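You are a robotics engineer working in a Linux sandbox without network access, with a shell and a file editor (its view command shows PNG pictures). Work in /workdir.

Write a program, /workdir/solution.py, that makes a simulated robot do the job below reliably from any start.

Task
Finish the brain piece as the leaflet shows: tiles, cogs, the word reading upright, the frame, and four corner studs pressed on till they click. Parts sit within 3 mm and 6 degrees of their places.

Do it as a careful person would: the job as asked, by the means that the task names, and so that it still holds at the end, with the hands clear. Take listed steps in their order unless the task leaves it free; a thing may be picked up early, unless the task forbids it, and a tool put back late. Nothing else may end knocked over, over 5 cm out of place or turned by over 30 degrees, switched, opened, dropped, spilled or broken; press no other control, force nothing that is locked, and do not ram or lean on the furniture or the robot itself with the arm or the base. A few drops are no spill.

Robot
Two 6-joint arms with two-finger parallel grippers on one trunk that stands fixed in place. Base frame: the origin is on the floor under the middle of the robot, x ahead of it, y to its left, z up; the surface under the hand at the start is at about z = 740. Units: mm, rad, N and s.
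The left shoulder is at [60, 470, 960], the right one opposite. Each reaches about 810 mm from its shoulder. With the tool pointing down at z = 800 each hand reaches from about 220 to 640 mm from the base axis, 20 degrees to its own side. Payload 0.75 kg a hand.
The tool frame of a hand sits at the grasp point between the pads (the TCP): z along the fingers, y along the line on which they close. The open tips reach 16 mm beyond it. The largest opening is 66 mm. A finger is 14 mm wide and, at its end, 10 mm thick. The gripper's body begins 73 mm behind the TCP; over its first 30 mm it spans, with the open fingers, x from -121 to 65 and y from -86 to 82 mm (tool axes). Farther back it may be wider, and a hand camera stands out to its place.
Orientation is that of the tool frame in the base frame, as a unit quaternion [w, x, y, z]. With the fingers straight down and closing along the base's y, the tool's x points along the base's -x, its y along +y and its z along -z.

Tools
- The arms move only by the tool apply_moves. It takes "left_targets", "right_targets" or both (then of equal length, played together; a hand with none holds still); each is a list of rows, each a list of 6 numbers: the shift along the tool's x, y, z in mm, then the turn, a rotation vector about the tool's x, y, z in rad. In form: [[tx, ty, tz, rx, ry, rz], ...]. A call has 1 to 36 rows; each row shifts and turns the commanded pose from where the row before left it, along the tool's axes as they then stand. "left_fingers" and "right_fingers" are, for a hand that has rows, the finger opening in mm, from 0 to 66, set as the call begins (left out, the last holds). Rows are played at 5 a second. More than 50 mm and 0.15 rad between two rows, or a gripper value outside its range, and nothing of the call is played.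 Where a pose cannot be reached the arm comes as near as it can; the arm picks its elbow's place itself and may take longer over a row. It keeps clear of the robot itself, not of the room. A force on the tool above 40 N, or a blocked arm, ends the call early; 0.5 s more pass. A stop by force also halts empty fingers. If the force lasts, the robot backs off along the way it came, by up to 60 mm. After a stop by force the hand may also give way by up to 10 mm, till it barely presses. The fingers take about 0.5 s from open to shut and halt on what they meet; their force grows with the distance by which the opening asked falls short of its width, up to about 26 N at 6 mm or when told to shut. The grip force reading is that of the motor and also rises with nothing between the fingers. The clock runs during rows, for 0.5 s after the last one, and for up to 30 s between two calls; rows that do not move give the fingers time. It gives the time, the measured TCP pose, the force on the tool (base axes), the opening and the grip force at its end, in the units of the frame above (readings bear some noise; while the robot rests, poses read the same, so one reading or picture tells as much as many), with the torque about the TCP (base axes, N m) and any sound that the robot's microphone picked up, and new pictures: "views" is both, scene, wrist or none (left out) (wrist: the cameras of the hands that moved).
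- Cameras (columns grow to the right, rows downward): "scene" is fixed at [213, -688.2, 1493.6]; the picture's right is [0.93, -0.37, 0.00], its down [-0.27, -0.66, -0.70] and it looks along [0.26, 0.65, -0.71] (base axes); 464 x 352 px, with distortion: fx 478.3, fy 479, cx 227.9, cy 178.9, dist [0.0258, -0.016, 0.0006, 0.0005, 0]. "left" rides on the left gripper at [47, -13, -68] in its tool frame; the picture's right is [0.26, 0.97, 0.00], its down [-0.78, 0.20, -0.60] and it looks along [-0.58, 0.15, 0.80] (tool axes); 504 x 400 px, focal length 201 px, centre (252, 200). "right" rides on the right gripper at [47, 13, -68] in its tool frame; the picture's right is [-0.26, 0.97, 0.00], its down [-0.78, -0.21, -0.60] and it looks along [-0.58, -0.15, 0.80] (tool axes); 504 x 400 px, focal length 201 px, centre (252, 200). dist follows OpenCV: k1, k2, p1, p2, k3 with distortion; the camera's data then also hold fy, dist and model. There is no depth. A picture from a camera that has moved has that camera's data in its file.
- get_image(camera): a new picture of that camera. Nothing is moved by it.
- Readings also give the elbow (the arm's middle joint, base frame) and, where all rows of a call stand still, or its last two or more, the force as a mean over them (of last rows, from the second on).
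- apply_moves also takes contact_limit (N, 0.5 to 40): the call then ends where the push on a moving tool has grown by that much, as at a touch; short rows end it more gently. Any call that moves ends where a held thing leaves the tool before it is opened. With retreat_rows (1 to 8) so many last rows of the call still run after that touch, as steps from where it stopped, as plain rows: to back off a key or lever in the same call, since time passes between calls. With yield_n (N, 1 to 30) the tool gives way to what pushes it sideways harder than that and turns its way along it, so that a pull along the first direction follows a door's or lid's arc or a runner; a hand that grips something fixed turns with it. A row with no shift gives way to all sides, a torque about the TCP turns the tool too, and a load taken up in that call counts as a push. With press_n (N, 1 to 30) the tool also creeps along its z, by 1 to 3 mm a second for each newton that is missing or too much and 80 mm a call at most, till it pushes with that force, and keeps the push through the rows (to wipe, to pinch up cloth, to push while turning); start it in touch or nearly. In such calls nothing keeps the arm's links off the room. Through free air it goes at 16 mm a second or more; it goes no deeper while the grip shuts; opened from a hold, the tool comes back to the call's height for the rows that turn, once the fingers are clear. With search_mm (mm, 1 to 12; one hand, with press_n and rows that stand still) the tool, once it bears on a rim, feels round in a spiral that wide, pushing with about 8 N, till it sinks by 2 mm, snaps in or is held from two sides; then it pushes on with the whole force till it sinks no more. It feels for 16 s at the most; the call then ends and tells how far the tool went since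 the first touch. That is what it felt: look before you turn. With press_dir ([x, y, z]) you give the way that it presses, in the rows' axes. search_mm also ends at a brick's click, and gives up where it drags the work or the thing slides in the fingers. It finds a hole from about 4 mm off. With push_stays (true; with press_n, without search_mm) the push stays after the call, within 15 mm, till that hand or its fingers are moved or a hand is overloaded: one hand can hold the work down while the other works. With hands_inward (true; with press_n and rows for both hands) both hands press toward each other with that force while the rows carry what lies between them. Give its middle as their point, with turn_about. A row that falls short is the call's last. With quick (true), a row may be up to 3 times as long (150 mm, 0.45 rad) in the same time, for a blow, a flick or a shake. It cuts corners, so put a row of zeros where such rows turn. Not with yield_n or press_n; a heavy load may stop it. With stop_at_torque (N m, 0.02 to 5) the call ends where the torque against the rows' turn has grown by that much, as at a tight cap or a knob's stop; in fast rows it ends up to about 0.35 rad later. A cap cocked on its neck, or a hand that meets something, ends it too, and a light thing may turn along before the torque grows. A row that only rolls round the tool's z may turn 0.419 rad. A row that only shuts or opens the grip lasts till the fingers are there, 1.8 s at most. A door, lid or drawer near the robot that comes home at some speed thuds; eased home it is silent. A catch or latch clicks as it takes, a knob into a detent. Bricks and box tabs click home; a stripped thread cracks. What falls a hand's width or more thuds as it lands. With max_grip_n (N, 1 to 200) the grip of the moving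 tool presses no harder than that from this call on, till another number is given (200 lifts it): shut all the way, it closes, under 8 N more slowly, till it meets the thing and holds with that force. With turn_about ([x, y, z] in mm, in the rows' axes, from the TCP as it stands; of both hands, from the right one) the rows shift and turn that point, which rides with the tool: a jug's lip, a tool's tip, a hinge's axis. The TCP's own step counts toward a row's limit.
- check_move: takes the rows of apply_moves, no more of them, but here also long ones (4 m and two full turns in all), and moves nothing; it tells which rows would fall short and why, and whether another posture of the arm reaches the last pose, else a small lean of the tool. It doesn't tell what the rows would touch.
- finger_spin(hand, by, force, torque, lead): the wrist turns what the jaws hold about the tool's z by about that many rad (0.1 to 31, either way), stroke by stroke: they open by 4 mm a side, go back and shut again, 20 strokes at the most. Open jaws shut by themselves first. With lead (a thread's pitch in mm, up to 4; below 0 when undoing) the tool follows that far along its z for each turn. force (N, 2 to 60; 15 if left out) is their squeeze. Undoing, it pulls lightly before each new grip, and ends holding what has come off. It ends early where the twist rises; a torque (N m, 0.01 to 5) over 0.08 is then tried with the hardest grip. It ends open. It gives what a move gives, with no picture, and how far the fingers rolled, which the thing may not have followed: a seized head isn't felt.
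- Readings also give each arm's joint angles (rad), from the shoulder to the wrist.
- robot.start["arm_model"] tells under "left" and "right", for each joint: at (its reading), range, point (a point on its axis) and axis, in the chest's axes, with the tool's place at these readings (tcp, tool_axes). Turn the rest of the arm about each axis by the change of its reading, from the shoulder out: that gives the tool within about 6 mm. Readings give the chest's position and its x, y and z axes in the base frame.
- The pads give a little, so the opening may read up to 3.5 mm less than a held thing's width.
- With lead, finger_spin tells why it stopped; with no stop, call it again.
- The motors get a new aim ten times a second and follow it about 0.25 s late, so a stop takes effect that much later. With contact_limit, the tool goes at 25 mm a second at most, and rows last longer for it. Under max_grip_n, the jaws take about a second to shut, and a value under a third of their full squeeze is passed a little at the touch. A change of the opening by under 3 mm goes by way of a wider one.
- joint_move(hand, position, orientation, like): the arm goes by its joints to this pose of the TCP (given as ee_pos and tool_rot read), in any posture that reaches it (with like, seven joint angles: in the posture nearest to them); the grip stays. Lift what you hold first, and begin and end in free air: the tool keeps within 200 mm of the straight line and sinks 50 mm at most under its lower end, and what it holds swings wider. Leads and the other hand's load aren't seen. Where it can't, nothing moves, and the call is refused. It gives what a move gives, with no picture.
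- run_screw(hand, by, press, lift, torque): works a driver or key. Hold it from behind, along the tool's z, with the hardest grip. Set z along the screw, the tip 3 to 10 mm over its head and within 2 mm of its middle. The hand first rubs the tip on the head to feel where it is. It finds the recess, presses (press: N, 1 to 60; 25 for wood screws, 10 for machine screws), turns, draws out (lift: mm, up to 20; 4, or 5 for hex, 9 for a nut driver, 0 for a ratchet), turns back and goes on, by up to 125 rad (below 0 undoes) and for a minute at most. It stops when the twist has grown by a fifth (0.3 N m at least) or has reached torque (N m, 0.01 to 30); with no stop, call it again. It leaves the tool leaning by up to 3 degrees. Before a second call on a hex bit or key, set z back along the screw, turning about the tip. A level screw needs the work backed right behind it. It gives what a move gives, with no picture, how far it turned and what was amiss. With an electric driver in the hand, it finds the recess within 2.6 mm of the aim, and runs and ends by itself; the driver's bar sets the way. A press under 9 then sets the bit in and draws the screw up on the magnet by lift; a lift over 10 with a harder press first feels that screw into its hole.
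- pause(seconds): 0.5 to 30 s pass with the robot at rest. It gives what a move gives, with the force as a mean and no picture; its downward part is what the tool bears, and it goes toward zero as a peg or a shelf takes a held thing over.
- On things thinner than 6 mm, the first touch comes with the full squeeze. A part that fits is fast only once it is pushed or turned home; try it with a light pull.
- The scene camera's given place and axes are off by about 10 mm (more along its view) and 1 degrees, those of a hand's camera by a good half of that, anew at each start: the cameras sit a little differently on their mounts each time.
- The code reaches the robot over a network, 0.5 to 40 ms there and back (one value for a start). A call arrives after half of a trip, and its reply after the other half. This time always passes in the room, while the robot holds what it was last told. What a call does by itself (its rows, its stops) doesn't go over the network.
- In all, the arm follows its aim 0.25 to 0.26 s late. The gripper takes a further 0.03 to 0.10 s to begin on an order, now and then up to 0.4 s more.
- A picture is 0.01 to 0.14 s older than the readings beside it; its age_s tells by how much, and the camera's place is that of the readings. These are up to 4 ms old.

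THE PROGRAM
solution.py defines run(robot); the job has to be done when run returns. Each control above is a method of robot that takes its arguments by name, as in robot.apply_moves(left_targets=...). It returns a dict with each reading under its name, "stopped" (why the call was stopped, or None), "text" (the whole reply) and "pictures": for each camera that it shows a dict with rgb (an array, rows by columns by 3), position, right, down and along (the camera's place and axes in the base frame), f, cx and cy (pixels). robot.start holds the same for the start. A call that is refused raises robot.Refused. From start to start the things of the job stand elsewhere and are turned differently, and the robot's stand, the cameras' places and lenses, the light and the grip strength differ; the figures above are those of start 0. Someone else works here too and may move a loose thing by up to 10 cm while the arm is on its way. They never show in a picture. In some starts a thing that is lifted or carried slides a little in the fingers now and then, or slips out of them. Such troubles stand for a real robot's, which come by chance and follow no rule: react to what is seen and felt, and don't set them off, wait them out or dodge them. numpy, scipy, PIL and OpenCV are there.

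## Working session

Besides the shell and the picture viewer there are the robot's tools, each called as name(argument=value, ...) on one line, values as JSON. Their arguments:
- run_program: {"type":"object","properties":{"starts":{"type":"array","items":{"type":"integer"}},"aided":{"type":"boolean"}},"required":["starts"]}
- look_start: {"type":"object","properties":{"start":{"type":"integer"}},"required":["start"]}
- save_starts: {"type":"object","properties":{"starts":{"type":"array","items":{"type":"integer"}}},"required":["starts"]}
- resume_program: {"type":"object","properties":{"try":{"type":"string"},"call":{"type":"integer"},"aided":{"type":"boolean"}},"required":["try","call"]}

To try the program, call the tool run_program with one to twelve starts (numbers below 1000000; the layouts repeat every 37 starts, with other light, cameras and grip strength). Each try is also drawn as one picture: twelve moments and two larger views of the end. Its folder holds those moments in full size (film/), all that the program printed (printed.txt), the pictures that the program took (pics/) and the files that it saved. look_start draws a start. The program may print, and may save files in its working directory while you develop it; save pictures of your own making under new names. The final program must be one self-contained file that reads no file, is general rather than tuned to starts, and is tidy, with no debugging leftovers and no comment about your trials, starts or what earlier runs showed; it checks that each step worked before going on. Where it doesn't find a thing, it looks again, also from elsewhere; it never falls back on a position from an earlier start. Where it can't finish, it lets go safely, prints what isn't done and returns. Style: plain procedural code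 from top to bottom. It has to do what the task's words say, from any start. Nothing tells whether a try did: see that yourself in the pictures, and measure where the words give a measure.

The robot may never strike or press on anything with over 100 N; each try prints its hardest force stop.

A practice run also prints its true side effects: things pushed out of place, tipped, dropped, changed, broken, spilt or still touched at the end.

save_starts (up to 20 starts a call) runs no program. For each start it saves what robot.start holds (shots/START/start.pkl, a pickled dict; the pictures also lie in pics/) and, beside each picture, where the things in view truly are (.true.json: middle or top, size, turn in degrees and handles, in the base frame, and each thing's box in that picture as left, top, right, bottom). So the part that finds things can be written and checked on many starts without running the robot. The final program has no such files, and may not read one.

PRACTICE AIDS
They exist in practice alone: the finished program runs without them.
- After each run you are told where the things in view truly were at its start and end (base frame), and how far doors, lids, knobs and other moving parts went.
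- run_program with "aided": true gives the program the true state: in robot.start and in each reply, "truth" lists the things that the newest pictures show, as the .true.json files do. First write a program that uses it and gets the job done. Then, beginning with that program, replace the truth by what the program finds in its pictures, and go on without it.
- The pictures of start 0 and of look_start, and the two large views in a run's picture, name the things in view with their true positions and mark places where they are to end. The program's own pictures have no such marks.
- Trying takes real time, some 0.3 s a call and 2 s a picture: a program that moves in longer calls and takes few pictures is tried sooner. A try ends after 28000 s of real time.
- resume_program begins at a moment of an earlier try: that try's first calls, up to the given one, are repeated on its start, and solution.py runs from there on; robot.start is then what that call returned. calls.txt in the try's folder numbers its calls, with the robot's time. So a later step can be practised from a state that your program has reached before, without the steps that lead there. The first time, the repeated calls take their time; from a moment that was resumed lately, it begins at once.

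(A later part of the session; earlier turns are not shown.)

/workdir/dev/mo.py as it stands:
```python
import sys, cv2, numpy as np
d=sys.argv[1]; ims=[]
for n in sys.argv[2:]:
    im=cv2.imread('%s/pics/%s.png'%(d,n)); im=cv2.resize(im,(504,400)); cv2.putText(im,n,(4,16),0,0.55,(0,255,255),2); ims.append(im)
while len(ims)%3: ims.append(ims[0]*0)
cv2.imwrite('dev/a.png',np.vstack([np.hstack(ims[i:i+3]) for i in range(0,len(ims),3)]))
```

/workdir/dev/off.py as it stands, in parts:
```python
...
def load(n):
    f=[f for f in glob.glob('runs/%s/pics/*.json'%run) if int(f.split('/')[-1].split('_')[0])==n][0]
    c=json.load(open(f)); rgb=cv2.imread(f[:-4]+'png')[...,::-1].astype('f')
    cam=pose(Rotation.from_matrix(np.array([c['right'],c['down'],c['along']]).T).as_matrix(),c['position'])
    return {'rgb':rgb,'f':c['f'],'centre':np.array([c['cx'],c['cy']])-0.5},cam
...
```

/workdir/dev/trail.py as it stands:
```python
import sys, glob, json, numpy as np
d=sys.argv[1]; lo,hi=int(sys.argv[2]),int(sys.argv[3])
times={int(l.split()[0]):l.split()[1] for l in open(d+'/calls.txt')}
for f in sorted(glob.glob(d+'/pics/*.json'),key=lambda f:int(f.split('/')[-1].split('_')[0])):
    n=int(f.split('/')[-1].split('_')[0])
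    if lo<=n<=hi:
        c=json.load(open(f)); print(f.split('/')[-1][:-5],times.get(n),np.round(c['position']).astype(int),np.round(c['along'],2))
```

run_program(starts=[3036,3037,3038,3039,3040,3041,3042,3043,3044,3045,3046,3047])

```text
start 3036: the program ran to its end; ended at 903 s after 579 calls; force stops 0; side effects: none; picture: runs/047_start3036/film.png
truly, at the start (base frame, mm): mounted brain panel middle [452.0, 50.0, 764.0], turned -90.0 degrees; teal flower tile middle [450.0, 225.0, 754.0], turned -161.0 degrees; red flower tile middle [299.0, -137.0, 748.0], turned -42.0 degrees; large cog middle [536.0, 275.0, 750.0], turned 44.0 degrees; small cog middle [362.0, -200.0, 750.0], turned -76.0 degrees; word block middle [613.0, 14.0, 753.0], turned 31.0 degrees; teal frame bar middle [304.0, 201.0, 749.0], turned -88.0 degrees; red frame bar middle [544.0, -182.0, 755.0], turned -90.0 degrees; teal frame bar middle [489.0, 398.0, 755.0], turned 0.0 degrees; red frame bar middle [662.0, -271.0, 754.0], turned -116.0 degrees; corner stud middle [438.0, 284.0, 754.0], turned 49.0 degrees; corner stud middle [621.0, 340.0, 754.0], turned -7.0 degrees; corner stud middle [450.0, -177.0, 754.0], turned -20.0 degrees; corner stud middle [504.0, -119.0, 754.0], turned 127.0 degrees; gray project board middle [492.0, 50.0, 743.0], turned -90.0 degrees
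truly, at the end (base frame, mm): mounted brain panel middle [455.0, 52.0, 764.0], turned -89.0 degrees; teal flower tile middle [498.0, 15.0, 761.0], turned 1.0 degrees; red flower tile middle [432.0, 12.0, 761.0], turned 1.0 degrees; large cog middle [407.0, 98.0, 765.0], turned 38.0 degrees; small cog middle [450.0, 107.0, 765.0], turned 71.0 degrees; word block middle [397.0, 30.0, 758.0], turned -89.0 degrees; teal frame bar middle [454.0, 140.0, 765.0], turned -179.0 degrees; red frame bar middle [367.0, 51.0, 765.0], turned -89.0 degrees; teal frame bar middle [456.0, -36.0, 765.0], turned 0.0 degrees; red frame bar middle [543.0, 53.0, 765.0], turned -90.0 degrees; corner stud middle [366.0, 139.0, 782.0], turned 35.0 degrees; corner stud middle [542.0, 141.0, 782.0], turned -20.0 degrees; corner stud middle [544.0, -35.0, 782.0], turned -19.0 degrees; corner stud middle [368.0, -37.0, 782.0], turned 143.0 degrees; gray project board middle [492.0, 50.0, 743.0], turned -90.0 degrees

start 3037: the program ran to its end; ended at 1105 s after 706 calls; force stops 0; side effects: none; picture: runs/047_start3037/film.png
truly, at the start (base frame, mm): mounted brain panel middle [462.0, -8.0, 764.0], turned 164.0 degrees; teal flower tile middle [474.0, 437.0, 754.0], turned 146.0 degrees; red flower tile middle [549.0, -205.0, 754.0], turned 6.0 degrees; large cog middle [363.0, 227.0, 750.0], turned 142.0 degrees; small cog middle [392.0, -171.0, 750.0], turned 123.0 degrees; word block middle [721.0, -243.0, 747.0], turned 132.0 degrees; teal frame bar middle [535.0, 305.0, 755.0], turned -174.0 degrees; red frame bar middle [419.0, -254.0, 755.0], turned -10.0 degrees; teal frame bar middle [477.0, 376.0, 755.0], turned -169.0 degrees; red frame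 bar middle [615.0, -195.0, 755.0], turned -90.0 degrees; corner stud middle [626.0, 224.0, 754.0], turned 75.0 degrees; corner stud middle [541.0, 483.0, 749.0], turned -165.0 degrees; corner stud middle [298.0, 69.0, 748.0], turned 45.0 degrees; corner stud middle [622.0, -57.0, 754.0], turned 127.0 degrees; gray project board middle [492.0, 50.0, 743.0], turned -90.0 degrees
truly, at the end (base frame, mm): mounted brain panel middle [463.0, -12.0, 764.0], turned 165.0 degrees; teal flower tile middle [416.0, -44.0, 761.0], turned 166.0 degrees; red flower tile middle [429.0, 21.0, 761.0], turned 75.0 degrees; large cog middle [520.0, 22.0, 765.0], turned 113.0 degrees; small cog middle [517.0, -22.0, 765.0], turned 125.0 degrees; word block middle [456.0, 49.0, 758.0], turned 165.0 degrees; teal frame bar middle [548.0, -34.0, 765.0], turned 75.0 degrees; red frame bar middle [440.0, -98.0, 765.0], turned -15.0 degrees; teal frame bar middle [377.0, 10.0, 765.0], turned 75.0 degrees; red frame bar middle [485.0, 74.0, 765.0], turned -15.0 degrees; corner stud middle [355.0, -75.0, 782.0], turned -13.0 degrees; corner stud middle [400.0, 95.0, 782.0], turned 31.0 degrees; corner stud middle [525.0, -120.0, 782.0], turned -96.0 degrees; gray project board middle [492.0, 50.0, 743.0], turned -90.0 degrees

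start 3038: the program ran to its end; ended at 884 s after 597 calls; force stops 4, the hardest at 40 N; side effects: none; picture: runs/047_start3038/film.png
truly, at the start (base frame, mm): mounted brain panel middle [446.0, 19.0, 764.0], turned -90.0 degrees; teal flower tile middle [415.0, 496.0, 748.0], turned -173.0 degrees; red flower tile middle [503.0, -145.0, 754.0], turned -83.0 degrees; large cog middle [386.0, 210.0, 750.0], turned -157.0 degrees; small cog middle [315.0, -145.0, 748.0], turned -13.0 degrees; word block middle [381.0, -133.0, 753.0], turned 175.0 degrees; teal frame bar middle [466.0, 314.0, 755.0], turned 0.0 degrees; red frame bar middle [544.0, -282.0, 755.0], turned 75.0 degrees; teal frame bar middle [382.0, 363.0, 755.0], turned 174.0 degrees; red frame bar middle [684.0, -275.0, 753.0], turned -142.0 degrees; corner stud middle [517.0, 376.0, 754.0], turned -46.0 degrees; corner stud middle [483.0, 488.0, 748.0], turned -19.0 degrees; corner stud middle [319.0, -224.0, 751.0], turned 16.0 degrees; corner stud middle [457.0, -318.0, 754.0], turned -13.0 degrees; gray project board middle [486.0, 19.0, 743.0], turned -90.0 degrees
truly, at the end (base frame, mm): mounted brain panel middle [455.0, 23.0, 764.0], turned -88.0 degrees; teal flower tile middle [499.0, -13.0, 761.0], turned -89.0 degrees; red flower tile middle [433.0, -18.0, 761.0], turned 2.0 degrees; large cog middle [407.0, 69.0, 765.0], turned -140.0 degrees; small cog middle [450.0, 77.0, 765.0], turned -129.0 degrees; word block middle [398.0, -1.0, 758.0], turned -88.0 degrees; teal frame bar middle [453.0, 111.0, 765.0], turned -178.0 degrees; red frame bar middle [367.0, 21.0, 765.0], turned 92.0 degrees; teal frame bar middle [458.0, -66.0, 765.0], turned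 2.0 degrees; red frame bar middle [544.0, 25.0, 765.0], turned -88.0 degrees; corner stud middle [365.0, 109.0, 782.0], turned -74.0 degrees; corner stud middle [541.0, 113.0, 782.0], turned -62.0 degrees; corner stud middle [370.0, -67.0, 782.0], turned 64.0 degrees; corner stud middle [546.0, -63.0, 782.0], turned 19.0 degrees; gray project board middle [486.0, 19.0, 743.0], turned -90.0 degrees
The right arm was stopped: stopped in row 4 (right hand): the force on the tool passed its limit at 40 N (the readings are from after the stop); the commanded pose is now the measured one
The right arm was stopped: stopped in row 1 (right hand): the force on the tool passed its limit at 40 N (the readings are from after the stop); the commanded pose is now the measured one
The right arm was stopped: stopped in row 1 (right hand): the force on the tool passed its limit at 40 N (the readings are from after the stop); the commanded pose is now the measured one
The right arm was stopped: stopped in row 1 (right hand): the force on the tool passed its limit at 40 N (the readings are from after the stop); the commanded pose is now the measured one

start 3039: the program ran to its end; ended at 880 s after 585 calls; force stops 0; side effects: none; picture: runs/047_start3039/film.png
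truly, at the start (base frame, mm): mounted brain panel middle [452.0, -50.0, 764.0], turned -90.0 degrees; teal flower tile middle [575.0, 71.0, 754.0], turned -78.0 degrees; red flower tile middle [497.0, -258.0, 754.0], turned 142.0 degrees; large cog middle [343.0, 279.0, 750.0], turned -143.0 degrees; small cog middle [299.0, -51.0, 744.0], turned 1.0 degrees; word block middle [516.0, 123.0, 753.0], turned -7.0 degrees; teal frame bar middle [506.0, 245.0, 755.0], turned -4.0 degrees; red frame bar middle [557.0, -295.0, 755.0], turned -90.0 degrees; teal frame bar middle [540.0, 322.0, 755.0], turned -177.0 degrees; red frame bar middle [615.0, -295.0, 755.0], turned -90.0 degrees; corner stud middle [431.0, -183.0, 754.0], turned -61.0 degrees; corner stud middle [435.0, 156.0, 754.0], turned -46.0 degrees; corner stud middle [325.0, -260.0, 751.0], turned 60.0 degrees; corner stud middle [456.0, -250.0, 754.0], turned 84.0 degrees; gray project board middle [492.0, -50.0, 743.0], turned -90.0 degrees; brain piece leaflet middle [767.0, -50.0, 873.0], turned -91.0 degrees
truly, at the end (base frame, mm): mounted brain panel middle [453.0, -51.0, 764.0], turned -91.0 degrees; teal flower tile middle [496.0, -88.0, 761.0], turned -91.0 degrees; red flower tile middle [429.0, -91.0, 761.0], turned 179.0 degrees; large cog middle [406.0, -3.0, 765.0], turned -142.0 degrees; small cog middle [450.0, 4.0, 765.0], turned 28.0 degrees; word block middle [395.0, -71.0, 758.0], turned -90.0 degrees; teal frame bar middle [454.0, 37.0, 765.0], turned 179.0 degrees; red frame bar middle [364.0, -50.0, 765.0], turned -91.0 degrees; teal frame bar middle [451.0, -139.0, 765.0], turned -1.0 degrees; red frame bar middle [541.0, -52.0, 765.0], turned -91.0 degrees; corner stud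 middle [542.0, 36.0, 782.0], turned 73.0 degrees; corner stud middle [366.0, 38.0, 782.0], turned -46.0 degrees; corner stud middle [364.0, -138.0, 782.0], turned 104.0 degrees; corner stud middle [540.0, -140.0, 782.0], turned 83.0 degrees; gray project board middle [492.0, -50.0, 743.0], turned -90.0 degrees; brain piece leaflet middle [767.0, -50.0, 873.0], turned -91.0 degrees

start 3040: the program ran to its end; ended at 862 s after 576 calls; force stops 0; side effects: none; picture: runs/047_start3040/film.png
truly, at the start (base frame, mm): mounted brain panel middle [452.0, -50.0, 764.0], turned -90.0 degrees; teal flower tile middle [413.0, 382.0, 748.0], turned -169.0 degrees; red flower tile middle [310.0, 96.0, 748.0], turned -78.0 degrees; large cog middle [532.0, 155.0, 750.0], turned -179.0 degrees; small cog middle [668.0, -395.0, 744.0], turned 76.0 degrees; word block middle [732.0, -352.0, 747.0], turned 129.0 degrees; teal frame bar middle [472.0, 245.0, 755.0], turned 0.0 degrees; red frame bar middle [554.0, -321.0, 755.0], turned 97.0 degrees; teal frame bar middle [472.0, 300.0, 755.0], turned 0.0 degrees; red frame bar middle [615.0, -295.0, 755.0], turned -90.0 degrees; corner stud middle [321.0, 37.0, 748.0], turned -51.0 degrees; corner stud middle [407.0, 143.0, 754.0], turned -99.0 degrees; corner stud middle [532.0, -183.0, 754.0], turned -20.0 degrees; corner stud middle [299.0, -20.0, 748.0], turned 174.0 degrees; red t-shirt middle [462.0, -800.0, 742.0]; gray project board middle [492.0, -50.0, 743.0], turned -90.0 degrees
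truly, at the end (base frame, mm): mounted brain panel middle [456.0, -48.0, 764.0], turned -90.0 degrees; teal flower tile middle [499.0, -85.0, 761.0], turned 0.0 degrees; red flower tile middle [433.0, -88.0, 761.0], turned -90.0 degrees; large cog middle [409.0, -1.0, 765.0], turned -167.0 degrees; small cog middle [452.0, 8.0, 765.0], turned 111.0 degrees; word block middle [399.0, -70.0, 758.0], turned -90.0 degrees; teal frame bar middle [456.0, 41.0, 765.0], turned -180.0 degrees; red frame bar middle [368.0, -48.0, 765.0], turned 90.0 degrees; teal frame bar middle [456.0, -136.0, 765.0], turned -180.0 degrees; red frame bar middle [545.0, -47.0, 765.0], turned -90.0 degrees; corner stud middle [368.0, 40.0, 782.0], turned -127.0 degrees; corner stud middle [544.0, 41.0, 782.0], turned -100.0 degrees; corner stud middle [545.0, -135.0, 782.0], turned -6.0 degrees; corner stud middle [369.0, -136.0, 782.0], turned 159.0 degrees; red t-shirt middle [462.0, -800.0, 742.0]; gray project board middle [492.0, -50.0, 743.0], turned -90.0 degrees

start 3041: the program ran to its end; ended at 957 s after 599 calls; force stops 0; side effects: none; picture: runs/047_start3041/film.png
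truly, at the start (base frame, mm): mounted brain panel middle [459.0, -57.0, 764.0], turned 77.0 degrees; teal flower tile middle [302.0, 80.0, 748.0], turned 58.0 degrees; red flower tile middle [297.0, -257.0, 748.0], turned 113.0 degrees; large cog middle [574.0, 109.0, 750.0], turned 153.0 degrees; small cog middle [345.0, -309.0, 750.0], turned 103.0 degrees; word block middle [608.0, -82.0, 753.0], turned 81.0 degrees; teal frame bar middle [401.0, 360.0, 749.0], turned 1.0 degrees; red frame bar middle [557.0, -295.0, 755.0], turned -90.0 degrees; teal frame bar middle [414.0, 252.0, 755.0], turned -14.0 degrees; red frame bar middle [615.0, -295.0, 755.0], turned -90.0 degrees; corner stud middle [381.0, 90.0, 754.0], turned 29.0 degrees; corner stud middle [612.0, -21.0, 754.0], turned 66.0 degrees; corner stud middle [417.0, -306.0, 754.0], turned 88.0 degrees; corner stud middle [373.0, -228.0, 754.0], turned -124.0 degrees; gray project board middle [492.0, -50.0, 743.0], turned -90.0 degrees
truly, at the end (base frame, mm): mounted brain panel middle [459.0, -58.0, 764.0], turned 76.0 degrees; teal flower tile middle [426.0, -12.0, 761.0], turned 76.0 degrees; red flower tile middle [491.0, -25.0, 761.0], turned -14.0 degrees; large cog middle [493.0, -115.0, 765.0], turned 100.0 degrees; small cog middle [450.0, -113.0, 765.0], turned 116.0 degrees; word block middle [521.0, -50.0, 758.0], turned 76.0 degrees; teal frame bar middle [480.0, 27.0, 765.0], turned -14.0 degrees; red frame bar middle [545.0, -79.0, 765.0], turned -104.0 degrees; teal frame bar middle [438.0, -145.0, 765.0], turned 166.0 degrees; red frame bar middle [373.0, -38.0, 765.0], turned -104.0 degrees; corner stud middle [565.0, 6.0, 782.0], turned -19.0 degrees; corner stud middle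 [523.0, -165.0, 782.0], turned -98.0 degrees; corner stud middle [394.0, 48.0, 782.0], turned 119.0 degrees; corner stud middle [352.0, -123.0, 782.0], turned -124.0 degrees; gray project board middle [492.0, -50.0, 743.0], turned -90.0 degrees

start 3042: the program ran to its end; ended at 942 s after 590 calls; force stops 0; side effects: none; picture: runs/047_start3042/film.png
truly, at the start (base frame, mm): mounted brain panel middle [400.0, 60.0, 764.0], turned -98.0 degrees; teal flower tile middle [625.0, 337.0, 754.0], turned 1.0 degrees; red flower tile middle [438.0, -207.0, 754.0], turned -178.0 degrees; large cog middle [422.0, 501.0, 744.0], turned -131.0 degrees; small cog middle [552.0, 197.0, 750.0], turned -151.0 degrees; word block middle [546.0, 282.0, 753.0], turned 121.0 degrees; teal frame bar middle [472.0, 345.0, 755.0], turned 0.0 degrees; red frame bar middle [552.0, -141.0, 755.0], turned 95.0 degrees; teal frame bar middle [472.0, 400.0, 755.0], turned 0.0 degrees; red frame bar middle [612.0, -101.0, 755.0], turned -85.0 degrees; corner stud middle [416.0, 242.0, 754.0], turned -73.0 degrees; corner stud middle [598.0, 273.0, 754.0], turned -10.0 degrees; corner stud middle [450.0, -274.0, 754.0], turned -78.0 degrees; corner stud middle [562.0, 69.0, 754.0], turned -127.0 degrees; gray project board middle [492.0, 50.0, 743.0], turned -90.0 degrees
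truly, at the end (base frame, mm): mounted brain panel middle [406.0, 65.0, 764.0], turned -96.0 degrees; teal flower tile middle [445.0, 24.0, 761.0], turned -6.0 degrees; red flower tile middle [379.0, 27.0, 761.0], turned -96.0 degrees; large cog middle [365.0, 116.0, 765.0], turned -174.0 degrees; small cog middle [408.0, 120.0, 765.0], turned -177.0 degrees; word block middle [347.0, 50.0, 758.0], turned -96.0 degrees; teal frame bar middle [416.0, 153.0, 765.0], turned 174.0 degrees; red frame bar middle [318.0, 75.0, 765.0], turned 84.0 degrees; teal frame bar middle [397.0, -22.0, 765.0], turned -6.0 degrees; red frame bar middle [493.0, 56.0, 765.0], turned -96.0 degrees; corner stud middle [328.0, 162.0, 782.0], turned -79.0 degrees; corner stud middle [484.0, -32.0, 782.0], turned -47.0 degrees; corner stud middle [309.0, -13.0, 782.0], turned -40.0 degrees; corner stud middle [503.0, 143.0, 782.0], turned -118.0 degrees; gray project board middle [492.0, 50.0, 743.0], turned -90.0 degrees

start 3043: the program ran to its end; ended at 885 s after 579 calls; force stops 0; side effects: none; picture: runs/047_start3043/film.png
truly, at the start (base frame, mm): mounted brain panel middle [452.0, 0.0, 764.0], turned -90.0 degrees; teal flower tile middle [461.0, 447.0, 748.0], turned 133.0 degrees; red flower tile middle [340.0, -131.0, 754.0], turned -87.0 degrees; large cog middle [535.0, 144.0, 750.0], turned -155.0 degrees; small cog middle [397.0, -180.0, 750.0], turned -94.0 degrees; word block middle [307.0, 107.0, 748.0], turned -99.0 degrees; teal frame bar middle [489.0, 280.0, 755.0], turned 176.0 degrees; red frame bar middle [529.0, -286.0, 755.0], turned -90.0 degrees; teal frame bar middle [443.0, 369.0, 755.0], turned -168.0 degrees; red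 frame bar middle [615.0, -245.0, 755.0], turned -90.0 degrees; corner stud middle [605.0, 110.0, 754.0], turned 19.0 degrees; corner stud middle [312.0, 171.0, 748.0], turned 81.0 degrees; corner stud middle [356.0, -303.0, 754.0], turned 38.0 degrees; corner stud middle [295.0, -218.0, 748.0], turned -144.0 degrees; gray project board middle [492.0, 0.0, 743.0], turned -90.0 degrees
truly, at the end (base frame, mm): mounted brain panel middle [459.0, -2.0, 764.0], turned -88.0 degrees; teal flower tile middle [504.0, -39.0, 761.0], turned -88.0 degrees; red flower tile middle [438.0, -43.0, 761.0], turned -88.0 degrees; large cog middle [411.0, 43.0, 765.0], turned -140.0 degrees; small cog middle [453.0, 53.0, 765.0], turned -49.0 degrees; word block middle [403.0, -25.0, 758.0], turned -88.0 degrees; teal frame bar middle [457.0, 86.0, 765.0], turned 2.0 degrees; red frame bar middle [371.0, -5.0, 765.0], turned -88.0 degrees; teal frame bar middle [461.0, -91.0, 765.0], turned 2.0 degrees; red frame bar middle [547.0, 0.0, 765.0], turned -89.0 degrees; corner stud middle [545.0, 88.0, 782.0], turned 7.0 degrees; corner stud middle [369.0, 83.0, 782.0], turned 23.0 degrees; corner stud middle [550.0, -88.0, 782.0], turned 55.0 degrees; corner stud middle [374.0, -93.0, 782.0], turned -144.0 degrees; gray project board middle [492.0, 0.0, 743.0], turned -90.0 degrees

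start 3044: the program ran to its end; ended at 853 s after 575 calls; force stops 0; side effects: none; picture: runs/047_start3044/film.png
truly, at the start (base frame, mm): mounted brain panel middle [353.0, -75.0, 764.0], turned 87.0 degrees; teal flower tile middle [445.0, 391.0, 748.0], turned -10.0 degrees; red flower tile middle [345.0, 64.0, 754.0], turned 122.0 degrees; large cog middle [521.0, 15.0, 750.0], turned -37.0 degrees; small cog middle [355.0, -362.0, 750.0], turned -90.0 degrees; word block middle [434.0, 191.0, 753.0], turned 173.0 degrees; teal frame bar middle [400.0, 237.0, 755.0], turned 1.0 degrees; red frame bar middle [493.0, -302.0, 755.0], turned -89.0 degrees; teal frame bar middle [399.0, 292.0, 755.0], turned 1.0 degrees; red frame bar middle [648.0, -324.0, 752.0], turned 164.0 degrees; corner stud middle [359.0, 361.0, 748.0], turned -160.0 degrees; corner stud middle [488.0, 86.0, 754.0], turned -45.0 degrees; corner stud middle [388.0, -228.0, 754.0], turned -149.0 degrees; corner stud middle [437.0, -398.0, 754.0], turned -71.0 degrees; gray project board middle [424.0, -58.0, 743.0], turned -89.0 degrees; brain piece leaflet middle [714.0, -34.0, 873.0], turned -91.0 degrees
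truly, at the end (base frame, mm): mounted brain panel middle [356.0, -70.0, 764.0], turned 86.0 degrees; teal flower tile middle [316.0, -30.0, 761.0], turned -94.0 degrees; red flower tile middle [382.0, -32.0, 761.0], turned 86.0 degrees; large cog middle [400.0, -120.0, 765.0], turned -43.0 degrees; small cog middle [356.0, -125.0, 765.0], turned -75.0 degrees; word block middle [416.0, -53.0, 758.0], turned 87.0 degrees; teal frame bar middle [350.0, -159.0, 765.0], turned 176.0 degrees; red frame bar middle [444.0, -76.0, 765.0], turned -94.0 degrees; teal frame bar middle [362.0, 18.0, 765.0], turned -4.0 degrees; red frame bar middle [268.0, -64.0, 765.0], turned 86.0 degrees; corner stud middle [275.0, 23.0, 782.0], turned 164.0 degrees; corner stud middle [450.0, 11.0, 782.0], turned -50.0 degrees; corner stud middle [438.0, -164.0, 782.0], turned -108.0 degrees; gray project board middle [424.0, -58.0, 743.0], turned -89.0 degrees; brain piece leaflet middle [714.0, -34.0, 873.0], turned -91.0 degrees

start 3045: the program ran to its end; ended at 902 s after 559 calls; force stops 1, the hardest at 40 N; side effects: none; picture: runs/047_start3045/film.png
truly, at the start (base frame, mm): mounted brain panel middle [452.0, 50.0, 764.0], turned -90.0 degrees; teal flower tile middle [415.0, 219.0, 754.0], turned 71.0 degrees; red flower tile middle [405.0, -251.0, 754.0], turned 166.0 degrees; large cog middle [313.0, 262.0, 748.0], turned -107.0 degrees; small cog middle [724.0, -254.0, 744.0], turned 50.0 degrees; word block middle [599.0, 110.0, 753.0], turned 33.0 degrees; teal frame bar middle [386.0, 354.0, 755.0], turned -14.0 degrees; red frame bar middle [557.0, -195.0, 755.0], turned -90.0 degrees; teal frame bar middle [536.0, 236.0, 755.0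], turned 25.0 degrees; red frame bar middle [615.0, -195.0, 755.0], turned -90.0 degrees; corner stud middle [462.0, 438.0, 754.0], turned -111.0 degrees; corner stud middle [420.0, 487.0, 748.0], turned 99.0 degrees; corner stud middle [319.0, 0.0, 748.0], turned -52.0 degrees; corner stud middle [345.0, -94.0, 754.0], turned -45.0 degrees; gray project board middle [492.0, 50.0, 743.0], turned -90.0 degrees
truly, at the end (base frame, mm): mounted brain panel middle [456.0, 51.0, 764.0], turned -91.0 degrees; teal flower tile middle [498.0, 14.0, 761.0], turned 0.0 degrees; red flower tile middle [432.0, 11.0, 761.0], turned 179.0 degrees; large cog middle [410.0, 99.0, 765.0], turned -116.0 degrees; small cog middle [453.0, 106.0, 765.0], turned 70.0 degrees; word block middle [398.0, 30.0, 758.0], turned -91.0 degrees; teal frame bar middle [455.0, -37.0, 765.0], turned -1.0 degrees; red frame bar middle [368.0, 53.0, 765.0], turned -91.0 degrees; teal frame bar middle [458.0, 140.0, 765.0], turned 179.0 degrees; red frame bar middle [545.0, 51.0, 765.0], turned -91.0 degrees; corner stud middle [367.0, -36.0, 782.0], turned -172.0 degrees; corner stud middle [543.0, -38.0, 782.0], turned -80.0 degrees; corner stud middle [369.0, 140.0, 782.0], turned -100.0 degrees; corner stud middle [545.0, 138.0, 782.0], turned -16.0 degrees; gray project board middle [492.0, 50.0, 743.0], turned -90.0 degrees
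The left arm was stopped: stopped in row 1 (left hand): the force on the tool passed its limit at 40 N (the readings are from after the stop); the commanded pose is now the measured one

start 3046: the program ran to its end; ended at 775 s after 532 calls; force stops 0; side effects: none; picture: runs/047_start3046/film.png
truly, at the start (base frame, mm): mounted brain panel middle [402.0, 0.0, 764.0], turned -90.0 degrees; teal flower tile middle [590.0, 106.0, 754.0], turned 122.0 degrees; red flower tile middle [363.0, -177.0, 754.0], turned 168.0 degrees; large cog middle [444.0, 164.0, 750.0], turned -163.0 degrees; small cog middle [583.0, -43.0, 750.0], turned 103.0 degrees; word block middle [382.0, -241.0, 753.0], turned -78.0 degrees; teal frame bar middle [474.0, 409.0, 752.0], turned 6.0 degrees; red frame bar middle [507.0, -245.0, 755.0], turned -90.0 degrees; teal frame bar middle [505.0, 287.0, 755.0], turned -23.0 degrees; red frame bar middle [565.0, -245.0, 755.0], turned -90.0 degrees; corner stud middle [357.0, 135.0, 754.0], turned -146.0 degrees; corner stud middle [259.0, 3.0, 748.0], turned -88.0 degrees; corner stud middle [306.0, -152.0, 754.0], turned -71.0 degrees; corner stud middle [297.0, -220.0, 754.0], turned -145.0 degrees; gray project board middle [442.0, 0.0, 743.0], turned -90.0 degrees
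truly, at the end (base frame, mm): mounted brain panel middle [405.0, 2.0, 764.0], turned -90.0 degrees; teal flower tile middle [448.0, -35.0, 761.0], turned 90.0 degrees; red flower tile middle [382.0, -39.0, 761.0], turned -180.0 degrees; large cog middle [358.0, 49.0, 765.0], turned -167.0 degrees; small cog middle [401.0, 57.0, 765.0], turned 109.0 degrees; word block middle [348.0, -20.0, 758.0], turned -90.0 degrees; teal frame bar middle [405.0, -87.0, 765.0], turned -180.0 degrees; red frame bar middle [317.0, 2.0, 765.0], turned -90.0 degrees; teal frame bar middle [405.0, 91.0, 765.0], turned -180.0 degrees; red frame bar middle [493.0, 3.0, 765.0], turned -90.0 degrees; corner stud middle [317.0, 90.0, 782.0], turned -146.0 degrees; corner stud middle [493.0, 90.0, 782.0], turned -104.0 degrees; corner stud middle [317.0, -86.0, 782.0], turned -71.0 degrees; corner stud middle [493.0, -86.0, 782.0], turned -145.0 degrees; gray project board middle [442.0, 0.0, 743.0], turned -90.0 degrees

start 3047: the program ran to its end; ended at 846 s after 553 calls; force stops 0; side effects: none; picture: runs/047_start3047/film.png
truly, at the start (base frame, mm): mounted brain panel middle [452.0, -50.0, 764.0], turned -90.0 degrees; teal flower tile middle [334.0, 149.0, 754.0], turned 3.0 degrees; red flower tile middle [603.0, -45.0, 754.0], turned -43.0 degrees; large cog middle [518.0, 147.0, 750.0], turned -37.0 degrees; small cog middle [593.0, -119.0, 750.0], turned 3.0 degrees; word block middle [313.0, -137.0, 747.0], turned 103.0 degrees; teal frame bar middle [423.0, 241.0, 755.0], turned -4.0 degrees; red frame bar middle [436.0, -345.0, 755.0], turned 179.0 degrees; teal frame bar middle [512.0, 368.0, 753.0], turned 47.0 degrees; red frame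 bar middle [691.0, -325.0, 753.0], turned -12.0 degrees; corner stud middle [584.0, 117.0, 754.0], turned -162.0 degrees; corner stud middle [631.0, 92.0, 754.0], turned 88.0 degrees; corner stud middle [370.0, -283.0, 754.0], turned 85.0 degrees; corner stud middle [527.0, -203.0, 754.0], turned -72.0 degrees; gray project board middle [492.0, -50.0, 743.0], turned -90.0 degrees; brain piece leaflet middle [764.0, -64.0, 873.0], turned -90.0 degrees
truly, at the end (base frame, mm): mounted brain panel middle [456.0, -47.0, 764.0], turned -90.0 degrees; teal flower tile middle [499.0, -85.0, 761.0], turned 0.0 degrees; red flower tile middle [433.0, -87.0, 761.0], turned -90.0 degrees; large cog middle [410.0, 0.0, 765.0], turned -40.0 degrees; small cog middle [452.0, 8.0, 765.0], turned 30.0 degrees; word block middle [398.0, -69.0, 758.0], turned -91.0 degrees; teal frame bar middle [456.0, 41.0, 765.0], turned 179.0 degrees; red frame bar middle [368.0, -47.0, 765.0], turned -91.0 degrees; teal frame bar middle [455.0, -135.0, 765.0], turned 180.0 degrees; red frame bar middle [544.0, -48.0, 765.0], turned 90.0 degrees; corner stud middle [369.0, 42.0, 782.0], turned 167.0 degrees; corner stud middle [545.0, 40.0, 782.0], turned -164.0 degrees; corner stud middle [367.0, -134.0, 782.0], turned 101.0 degrees; corner stud middle [543.0, -136.0, 782.0], turned -58.0 degrees; gray project board middle [492.0, -50.0, 743.0], turned -90.0 degrees; brain piece leaflet middle [764.0, -64.0, 873.0], turned -90.0 degrees
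```

```bash
cd /workdir && cat > dev/end047.txt <<E
3036;455 52 764 -89;498 15 761 1;432 12 761 1;407 98 765 38;450 107 765 71;397 30 758 -89;454 140 765 -179;367 51 765 -89;456 -36 765 0;543 53 765 -90;366 139 782 0;542 141 782 0;544 -35 782 0;368 -37 782 0
3037;463 -12 764 165;416 -44 761 166;429 21 761 75;520 22 765 113;517 -22 765 125;456 49 758 165;548 -34 765 75;440 -98 765 -15;377 10 765 75;485 74 765 -15;355 -75 782 0;400 95 782 0;525 -120 782 0
3038;455 23 764 -88;499 -13 761 -89;433 -18 761 2;407 69 765 -140;450 77 765 -129;398 -1 758 -88;453 111 765 -178;367 21 765 92;458 -66 765 2;544 25 765 -88;365 109 782 0;541 113 782 0;370 -67 782 0;546 -63 782 0
3039;453 -51 764 -91;496 -88 761 -91;429 -91 761 179;406 -3 765 -142;450 4 765 28;395 -71 758 -90;454 37 765 179;364 -50 765 -91;451 -139 765 -1;541 -52 765 -91;542 36 782 0;366 38 782 0;364 -138 782 0;540 -140 782 0
3040;456 -48 764 -90;499 -85 761 0;433 -88 761 -90;409 -1 765 -167;452 8 765 111;399 -70 758 -90;456 41 765 -180;368 -48 765 90;456 -136 765 -180;545 -47 765 -90;368 40 782 0;544 41 782 0;545 -135 782 0;369 -136 782 0
3041;459 -58 764 76;426 -12 761 76;491 -25 761 -14;493 -115 765 100;450 -113 765 116;521 -50 758 76;480 27 765 -14;545 -79 765 -104;438 -145 765 166;373 -38 765 -104;565 6 782 0;523 -165 782 0;394 48 782 0;352 -123 782 0
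3042;406 65 764 -96;445 24 761 -6;379 27 761 -96;365 116 765 -174;408 120 765 -177;347 50 758 -96;416 153 765 174;318 75 765 84;397 -22 765 -6;493 56 765 -96;328 162 782 0;484 -32 782 0;309 -13 782 0;503 143 782 0
3043;459 -2 764 -88;504 -39 761 -88;438 -43 761 -88;411 43 765 -140;453 53 765 -49;403 -25 758 -88;457 86 765 2;371 -5 765 -88;461 -91 765 2;547 0 765 -89;545 88 782 0;369 83 782 0;550 -88 782 0;374 -93 782 0
3044;356 -70 764 86;316 -30 761 -94;382 -32 761 86;400 -120 765 -43;356 -125 765 -75;416 -53 758 87;350 -159 765 176;444 -76 765 -94;362 18 765 -4;268 -64 765 86;275 23 782 0;450 11 782 0;438 -164 782 0
3045;456 51 764 -91;498 14 761 0;432 11 761 179;410 99 765 -116;453 106 765 70;398 30 758 -91;455 -37 765 -1;368 53 765 -91;458 140 765 179;545 51 765 -91;367 -36 782 0;543 -38 782 0;369 140 782 0;545 138 782 0
3046;405 2 764 -90;448 -35 761 90;382 -39 761 -180;358 49 765 -167;401 57 765 109;348 -20 758 -90;405 -87 765 -180;317 2 765 -90;405 91 765 -180;493 3 765 -90;317 90 782 0;493 90 782 0;317 -86 782 0;493 -86 782 0
3047;456 -47 764 -90;499 -85 761 0;433 -87 761 -90;410 0 765 -40;452 8 765 30;398 -69 758 -91;456 41 765 179;368 -47 765 -91;455 -135 765 180;544 -48 765 90;369 42 782 0;545 40 782 0;367 -134 782 0;543 -136 782 0
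E
python3 dev/judge.py dev/end047.txt
python3 - <<'E'
import glob, cv2, numpy as np
ims=[]
for s in (3037,3044):
    fs=sorted(glob.glob(f'runs/047_start{s}/pics/*.png'),key=lambda f:int(f.split('/')[-1].split('_')[0]))
    print(s,[f.split('/')[-1][:-4] for f in fs[-22:]], sorted(glob.glob(f'runs/047_start{s}/film/*'))[-4:])
    for f in fs[-2:]+sorted(glob.glob(f'runs/047_start{s}/film/*.png'))[-1:]:
        im=cv2.resize(cv2.imread(f),(504,400)); cv2.putText(im,f'{s} '+f.split('/')[-1],(4,16),0,0.55,(0,255,255),2); ims.append(im)
cv2.imwrite('dev/c.png',np.vstack([np.hstack(ims[i:i+3]) for i in range(0,len(ims),3)]))
E
python3 dev/trail.py runs/047_start3038 100 900 | grep right | cut -c1-100; python3 dev/ends.py 047
```

```text
3036 parts 13 worst xy 1.1 mm, z 0 mm, turn 1.6 deg OK
3037 parts 12 worst xy 1.3 mm, z 0 mm, turn 1.0 deg BAD
3038 parts 13 worst xy 1.5 mm, z 0 mm, turn 1.0 deg OK
3039 parts 13 worst xy 1.8 mm, z 0 mm, turn 1.0 deg OK
3040 parts 13 worst xy 1.4 mm, z 0 mm, turn 1.0 deg OK
3041 parts 13 worst xy 1.6 mm, z 0 mm, turn 1.7 deg OK
3042 parts 13 worst xy 1.3 mm, z 0 mm, turn 1.0 deg OK
3043 parts 13 worst xy 1.9 mm, z 0 mm, turn 1.0 deg OK
3044 parts 12 worst xy 1.2 mm, z 0 mm, turn 1.0 deg BAD
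3045 parts 13 worst xy 1.8 mm, z 0 mm, turn 1.0 deg OK
3046 parts 13 worst xy 1.2 mm, z 0 mm, turn 1.0 deg OK
3047 parts 13 worst xy 1.4 mm, z 0 mm, turn 1.4 deg OK
3037 ['689_right', '690_right', '691_right', '693_right', '694_right', '697_left', '698_left', '699_left', '700_left', '701_left', '702_left', '711_left', '713_left', '723_left', '724_left', '725_left', '726_left', '735_left', '736_left', '749_left', '757_right', '758_right'] ['runs/047_start3037/film/08_710s.png', 'runs/047_start3037/film/09_834s.png', 'runs/047_start3037/film/10_976s.png', 'runs/047_start3037/film/11_1105s.png']
3044 ['548_right', '550_right', '554_right', '555_right', '559_left', '560_left', '561_left', '562_left', '572_left', '573_left', '585_left', '590_left', '591_left', '592_left', '593_left', '594_left', '595_left', '605_left', '606_left', '617_left', '621_left', '623_left'] ['runs/047_start3044/film/08_497s.png', 'runs/047_start3044/film/09_680s.png', 'runs/047_start3044/film/10_756s.png', 'runs/047_start3044/film/11_853s.png']
116_right 222.4 [394 -29 896] [ 0.68  0.46 -0.56]
118_right 223.9 [458 -91 893] [ 0.68  0.46 -0.57]
119_right 224.6 [ 254 -128  904] [ 0.5   0.34 -0.8 ]
120_right 225.3 [ 325 -182  902] [ 0.49  0.34 -0.81]
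121_right 226.2 [ 369 -165  870] [-0.71  0.22 -0.67]
123_right 227.8 [ 368 -165  838] [-0.71  0.23 -0.67]
131_right 240.2 [ 370 -166  855] [-0.7   0.24 -0.67]
132_right 243.9 [386  24 855] [ 0.64  0.58 -0.5 ]
147_right 267.9 [387  26 828] [ 0.65  0.58 -0.5 ]
153_right 272.4 [387  26 821] [ 0.65  0.58 -0.5 ]
202_right 340.2 [ 323 -113  921] [ 0.53  0.27 -0.81]
204_right 345.6 [ 389 -172  921] [ 0.52  0.27 -0.81]
205_right 348.6 [ 333 -116  882] [ 0.64 -0.23 -0.73]
206_right 350.5 [ 332 -114  852] [ 0.64 -0.24 -0.73]
217_right 364.4 [ 332 -113  865] [ 0.64 -0.25 -0.72]
218_right 372.3 [373 -50 871] [ 0.17  0.59 -0.79]
231_right 382.1 [375 -50 840] [ 0.17  0.59 -0.79]
235_right 384.9 [309 -12 918] [ 0.55  0.46 -0.7 ]
236_right 385.7 [383 -64 920] [ 0.54  0.46 -0.7 ]
312_right 493.1 [289 -95 880] [ 0.18  0.54 -0.83]
313_right 497.9 [290 -92 851] [ 0.19  0.55 -0.81]
324_right 516.7 [289 -94 861] [ 0.18  0.55 -0.82]
325_right 517.4 [363 -54 894] [ 0.59 -0.18 -0.79]
336_right 530.9 [365 -55 865] [ 0.58 -0.18 -0.79]
343_right 536.2 [365 -54 854] [ 0.58 -0.18 -0.8 ]
350_right 543.8 [365 -54 844] [ 0.58 -0.19 -0.79]
354_right 548.6 [ 394 -153  982] [ 0.16  0.73 -0.66]
355_right 552.6 [ 483 -152  981] [ 0.16  0.73 -0.66]
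356_right 554.5 [ 484 -246  983] [ 0.66  0.04 -0.75]
357_right 558.4 [ 516 -327  983] [ 0.65  0.05 -0.76]
358_right 560.4 [ 504 -375  888] [ 0.31  0.48 -0.82]
359_right 565.3 [ 505 -375  856] [ 0.31  0.49 -0.82]
370_right 581.2 [ 503 -376  870] [ 0.3   0.48 -0.83]
371_right 582.0 [351 -83 888] [ 0.17  0.55 -0.82]
382_right 590.2 [352 -83 860] [ 0.16  0.54 -0.83]
387_right 596.6 [352 -82 854] [ 0.16  0.54 -0.83]
394_right 604.3 [353 -82 846] [ 0.16  0.54 -0.83]
398_right 609.7 [264  33 981] [ 0.77  0.19 -0.61]
399_right 612.7 [304 -47 982] [ 0.76  0.2  -0.62]
400_right 613.4 [ 569 -182  936] [ 0.84 -0.38 -0.39]
401_right 614.4 [ 551 -270  936] [ 0.84 -0.37 -0.39]
402_right 617.4 [ 573 -344  850] [ 0.79  0.46 -0.4 ]
403_right 618.3 [ 572 -344  821] [ 0.79  0.46 -0.4 ]
413_right 630.5 [ 572 -343  835] [ 0.79  0.46 -0.4 ]
414_right 631.4 [ 528 -113  849] [ 0.13  0.91 -0.39]
426_right 641.0 [ 528 -111  818] [ 0.13  0.91 -0.39]
430_right 646.8 [ 528 -110  816] [ 0.13  0.91 -0.39]
434_right 649.9 [ 528 -110  812] [ 0.13  0.91 -0.39]
439_right 656.0 [ 528 -111  809] [ 0.13  0.91 -0.38]
443_right 661.4 [ 528 -110  809] [ 0.13  0.91 -0.39]
446_right 670.1 [ 529 -109  809] [ 0.13  0.91 -0.38]
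448_right 678.6 [ 530 -109  808] [ 0.13  0.92 -0.38]
451_right 684.6 [ 530 -106  866] [ 0.14  0.9  -0.42]
452_right 685.4 [ 531 -107  860] [ 0.14  0.89 -0.43]
470_right 703.9 [ 531 -106  827] [ 0.13  0.89 -0.44]
475_right 711.7 [ 534 -105  829] [ 0.13  0.89 -0.44]
480_right 724.7 [ 530 -106  819] [ 0.13  0.88 -0.46]
485_right 731.6 [ 531 -106  813] [ 0.13  0.88 -0.45]
560_right 829.0 [ 263 -197  898] [ 0.53  0.26 -0.81]
561_right 831.0 [ 323 -261  898] [ 0.52  0.26 -0.81]
562_right 832.9 [ 250 -209  868] [ 0.73 -0.16 -0.66]
563_right 836.2 [ 250 -209  839] [ 0.73 -0.16 -0.66]
571_right 846.4 [ 251 -210  856] [ 0.73 -0.16 -0.66]
572_right 847.1 [ 342 -170  864] [ 0.31  0.03 -0.95]
581_right 858.5 [ 303 -147  903] [ 0.53  0.26 -0.81]
582_right 859.3 [ 365 -210  904] [ 0.52  0.26 -0.81]
583_right 860.0 [ 330 -181  889] [ 0.43  0.15 -0.89]
584_right 860.8 [ 331 -180  859] [ 0.43  0.15 -0.89]
594_right 876.8 [ 332 -181  872] [ 0.43  0.15 -0.89]
595_right 877.6 [341 -76 899] [ 0.43  0.17 -0.89]
607_right None [343 -75 870] [ 0.42  0.17 -0.89]
611_right None [311 -51 928] [ 0.49  0.32 -0.81]
613_right None [ 380 -105  928] [ 0.5   0.32 -0.81]
614_right None [ 415 -270  905] [ 0.6   0.03 -0.8 ]
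615_right None [ 447 -354  904] [ 0.58  0.03 -0.81]
616_right None [ 390 -319  868] [ 0.83  0.06 -0.56]
617_right None [ 389 -320  836] [ 0.82  0.06 -0.56]
626_right None [ 390 -320  852] [ 0.82  0.07 -0.56]
627_right None [ 487 -101  872] [ 0.68  0.46 -0.57]
639_right None [ 488 -100  844] [ 0.68  0.45 -0.58]
643_right None [451 -63 913] [ 0.74  0.37 -0.56]
644_right None [ 508 -133  912] [ 0.73  0.37 -0.57]
```

View /workdir/dev/c.png

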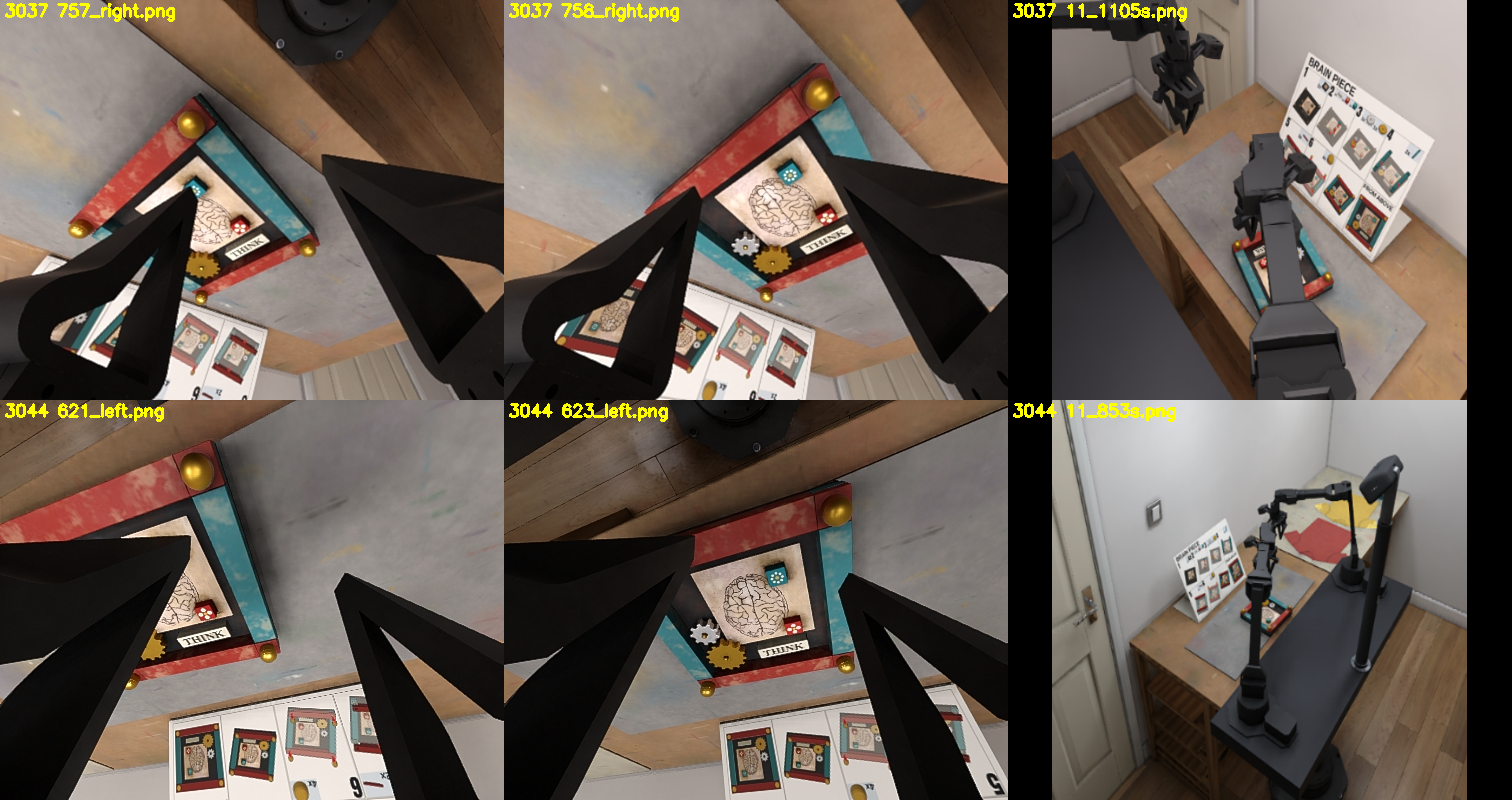

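View /workdir/dev/a.png

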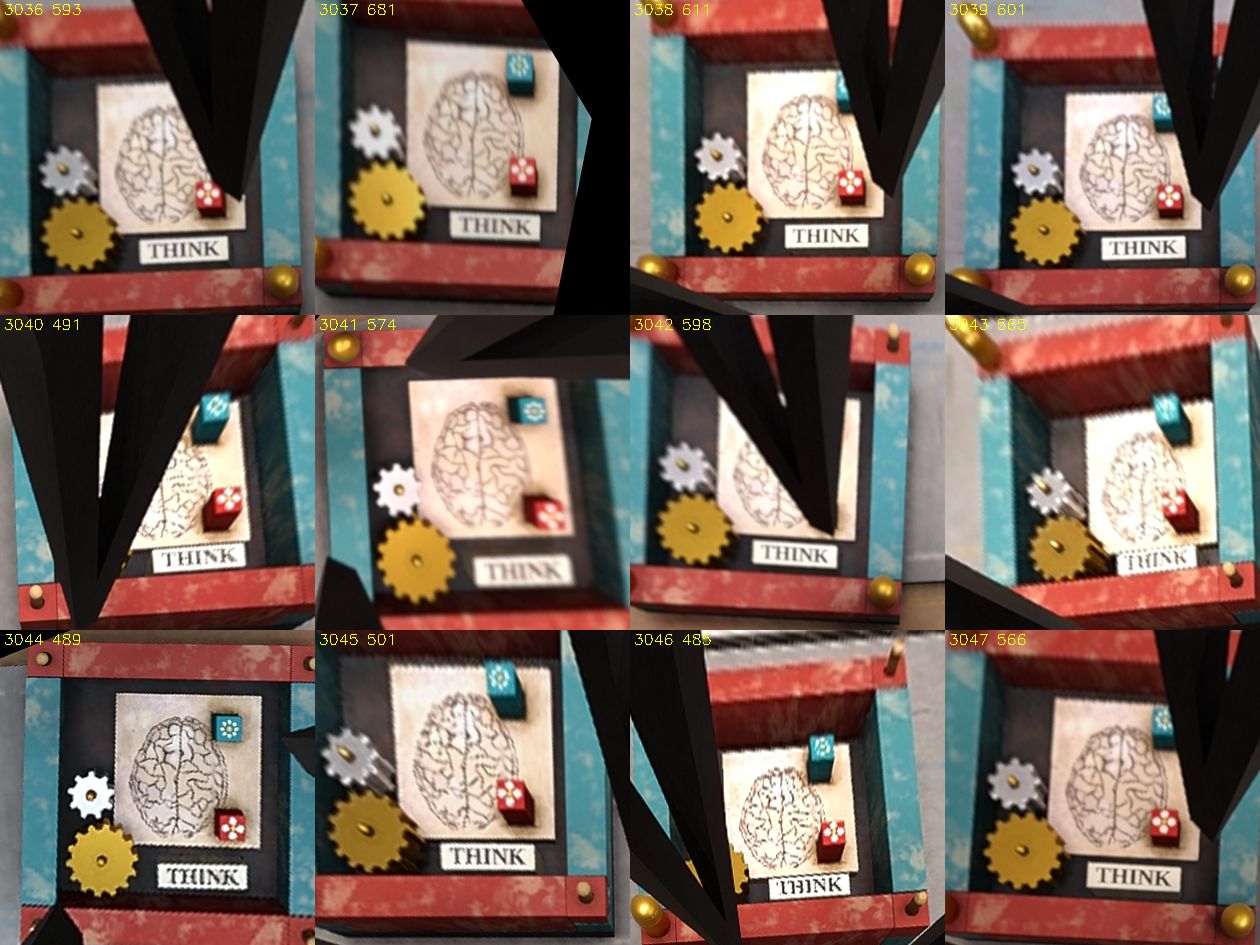

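```bash
cd /workdir && python3 - <<'E'
import glob, cv2, json, numpy as np
P=np.array([262,-152,782.]); ims=[]
fs=sorted(glob.glob('runs/047_start3044/pics/*.json'),key=lambda f:int(f.split('/')[-1].split('_')[0]))
for f in fs[-36:]:
    c=json.load(open(f)); d=P-c['position']; z=d@c['along']
    if z<=0: continue
    x,y=c['f']*(d@c['right'])/z+c['cx'],c['f']*(d@c['down'])/z+c['cy']
    if 0<x<504 and 0<y<400:
        im=cv2.copyMakeBorder(cv2.imread(f[:-4]+'png'),70,70,70,70,0)[int(y):int(y)+140,int(x):int(x)+140]
        im=cv2.resize(im,(210,210)); cv2.putText(im,f.split('/')[-1][:-5],(3,14),0,0.5,(0,255,255),1); ims.append(im)
while len(ims)%7: ims.append(ims[0]*0)
top=np.vstack([np.hstack(ims[i:i+7]) for i in range(0,len(ims),7)])
cv2.imwrite('dev/c.png',top)
E
python3 dev/mo.py runs/047_start3038 434_right 443_right 448_right 452_right 470_right 475_right 480_right 485_right 644_right; sed -n 436,490p runs/047_start3038/calls.txt | sed 's/ s apply_moves//' | tr '\n' ';'; grep -c joint_move runs/047_start3038/calls.txt; grep joint_move runs/047_start3038/calls.txt | tr '\n' ';'
```

```text
436 653.6;437 654.3;438 655.0;439 656.0;440 657.1;441 658.5;442 660.4;443 661.4 s joint_move;444 665.7;445 666.4 s joint_move;446 670.1;447 672.0;448 678.6;449 680.5;450 683.1;451 684.6;452 685.4;453 686.1;454 686.9;455 687.6;456 688.3;457 689.0;458 689.8;459 691.0;460 692.7;461 697.2;462 698.1;463 698.9;464 699.6;465 700.3;466 701.0;467 701.8;468 702.5;469 703.2;470 703.9;471 704.9;472 707.9;473 708.8;474 710.2;475 711.7;476 713.6;477 715.7;478 717.6;479 722.7;480 724.7;481 727.8;482 729.4;483 730.1;484 730.9;485 731.6;486 732.3;487 733.0;488 734.0;489 734.7;490 735.8;12
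2 3.8 s joint_move;4 7.9 s joint_move;61 140.1 s joint_move;92 182.9 s joint_move;131 240.2 s joint_move;170 294.3 s joint_move;204 345.6 s joint_move;272 448.7 s joint_move;443 661.4 s joint_move;445 666.4 s joint_move;510 764.1 s joint_move;595 877.6 s joint_move;
```

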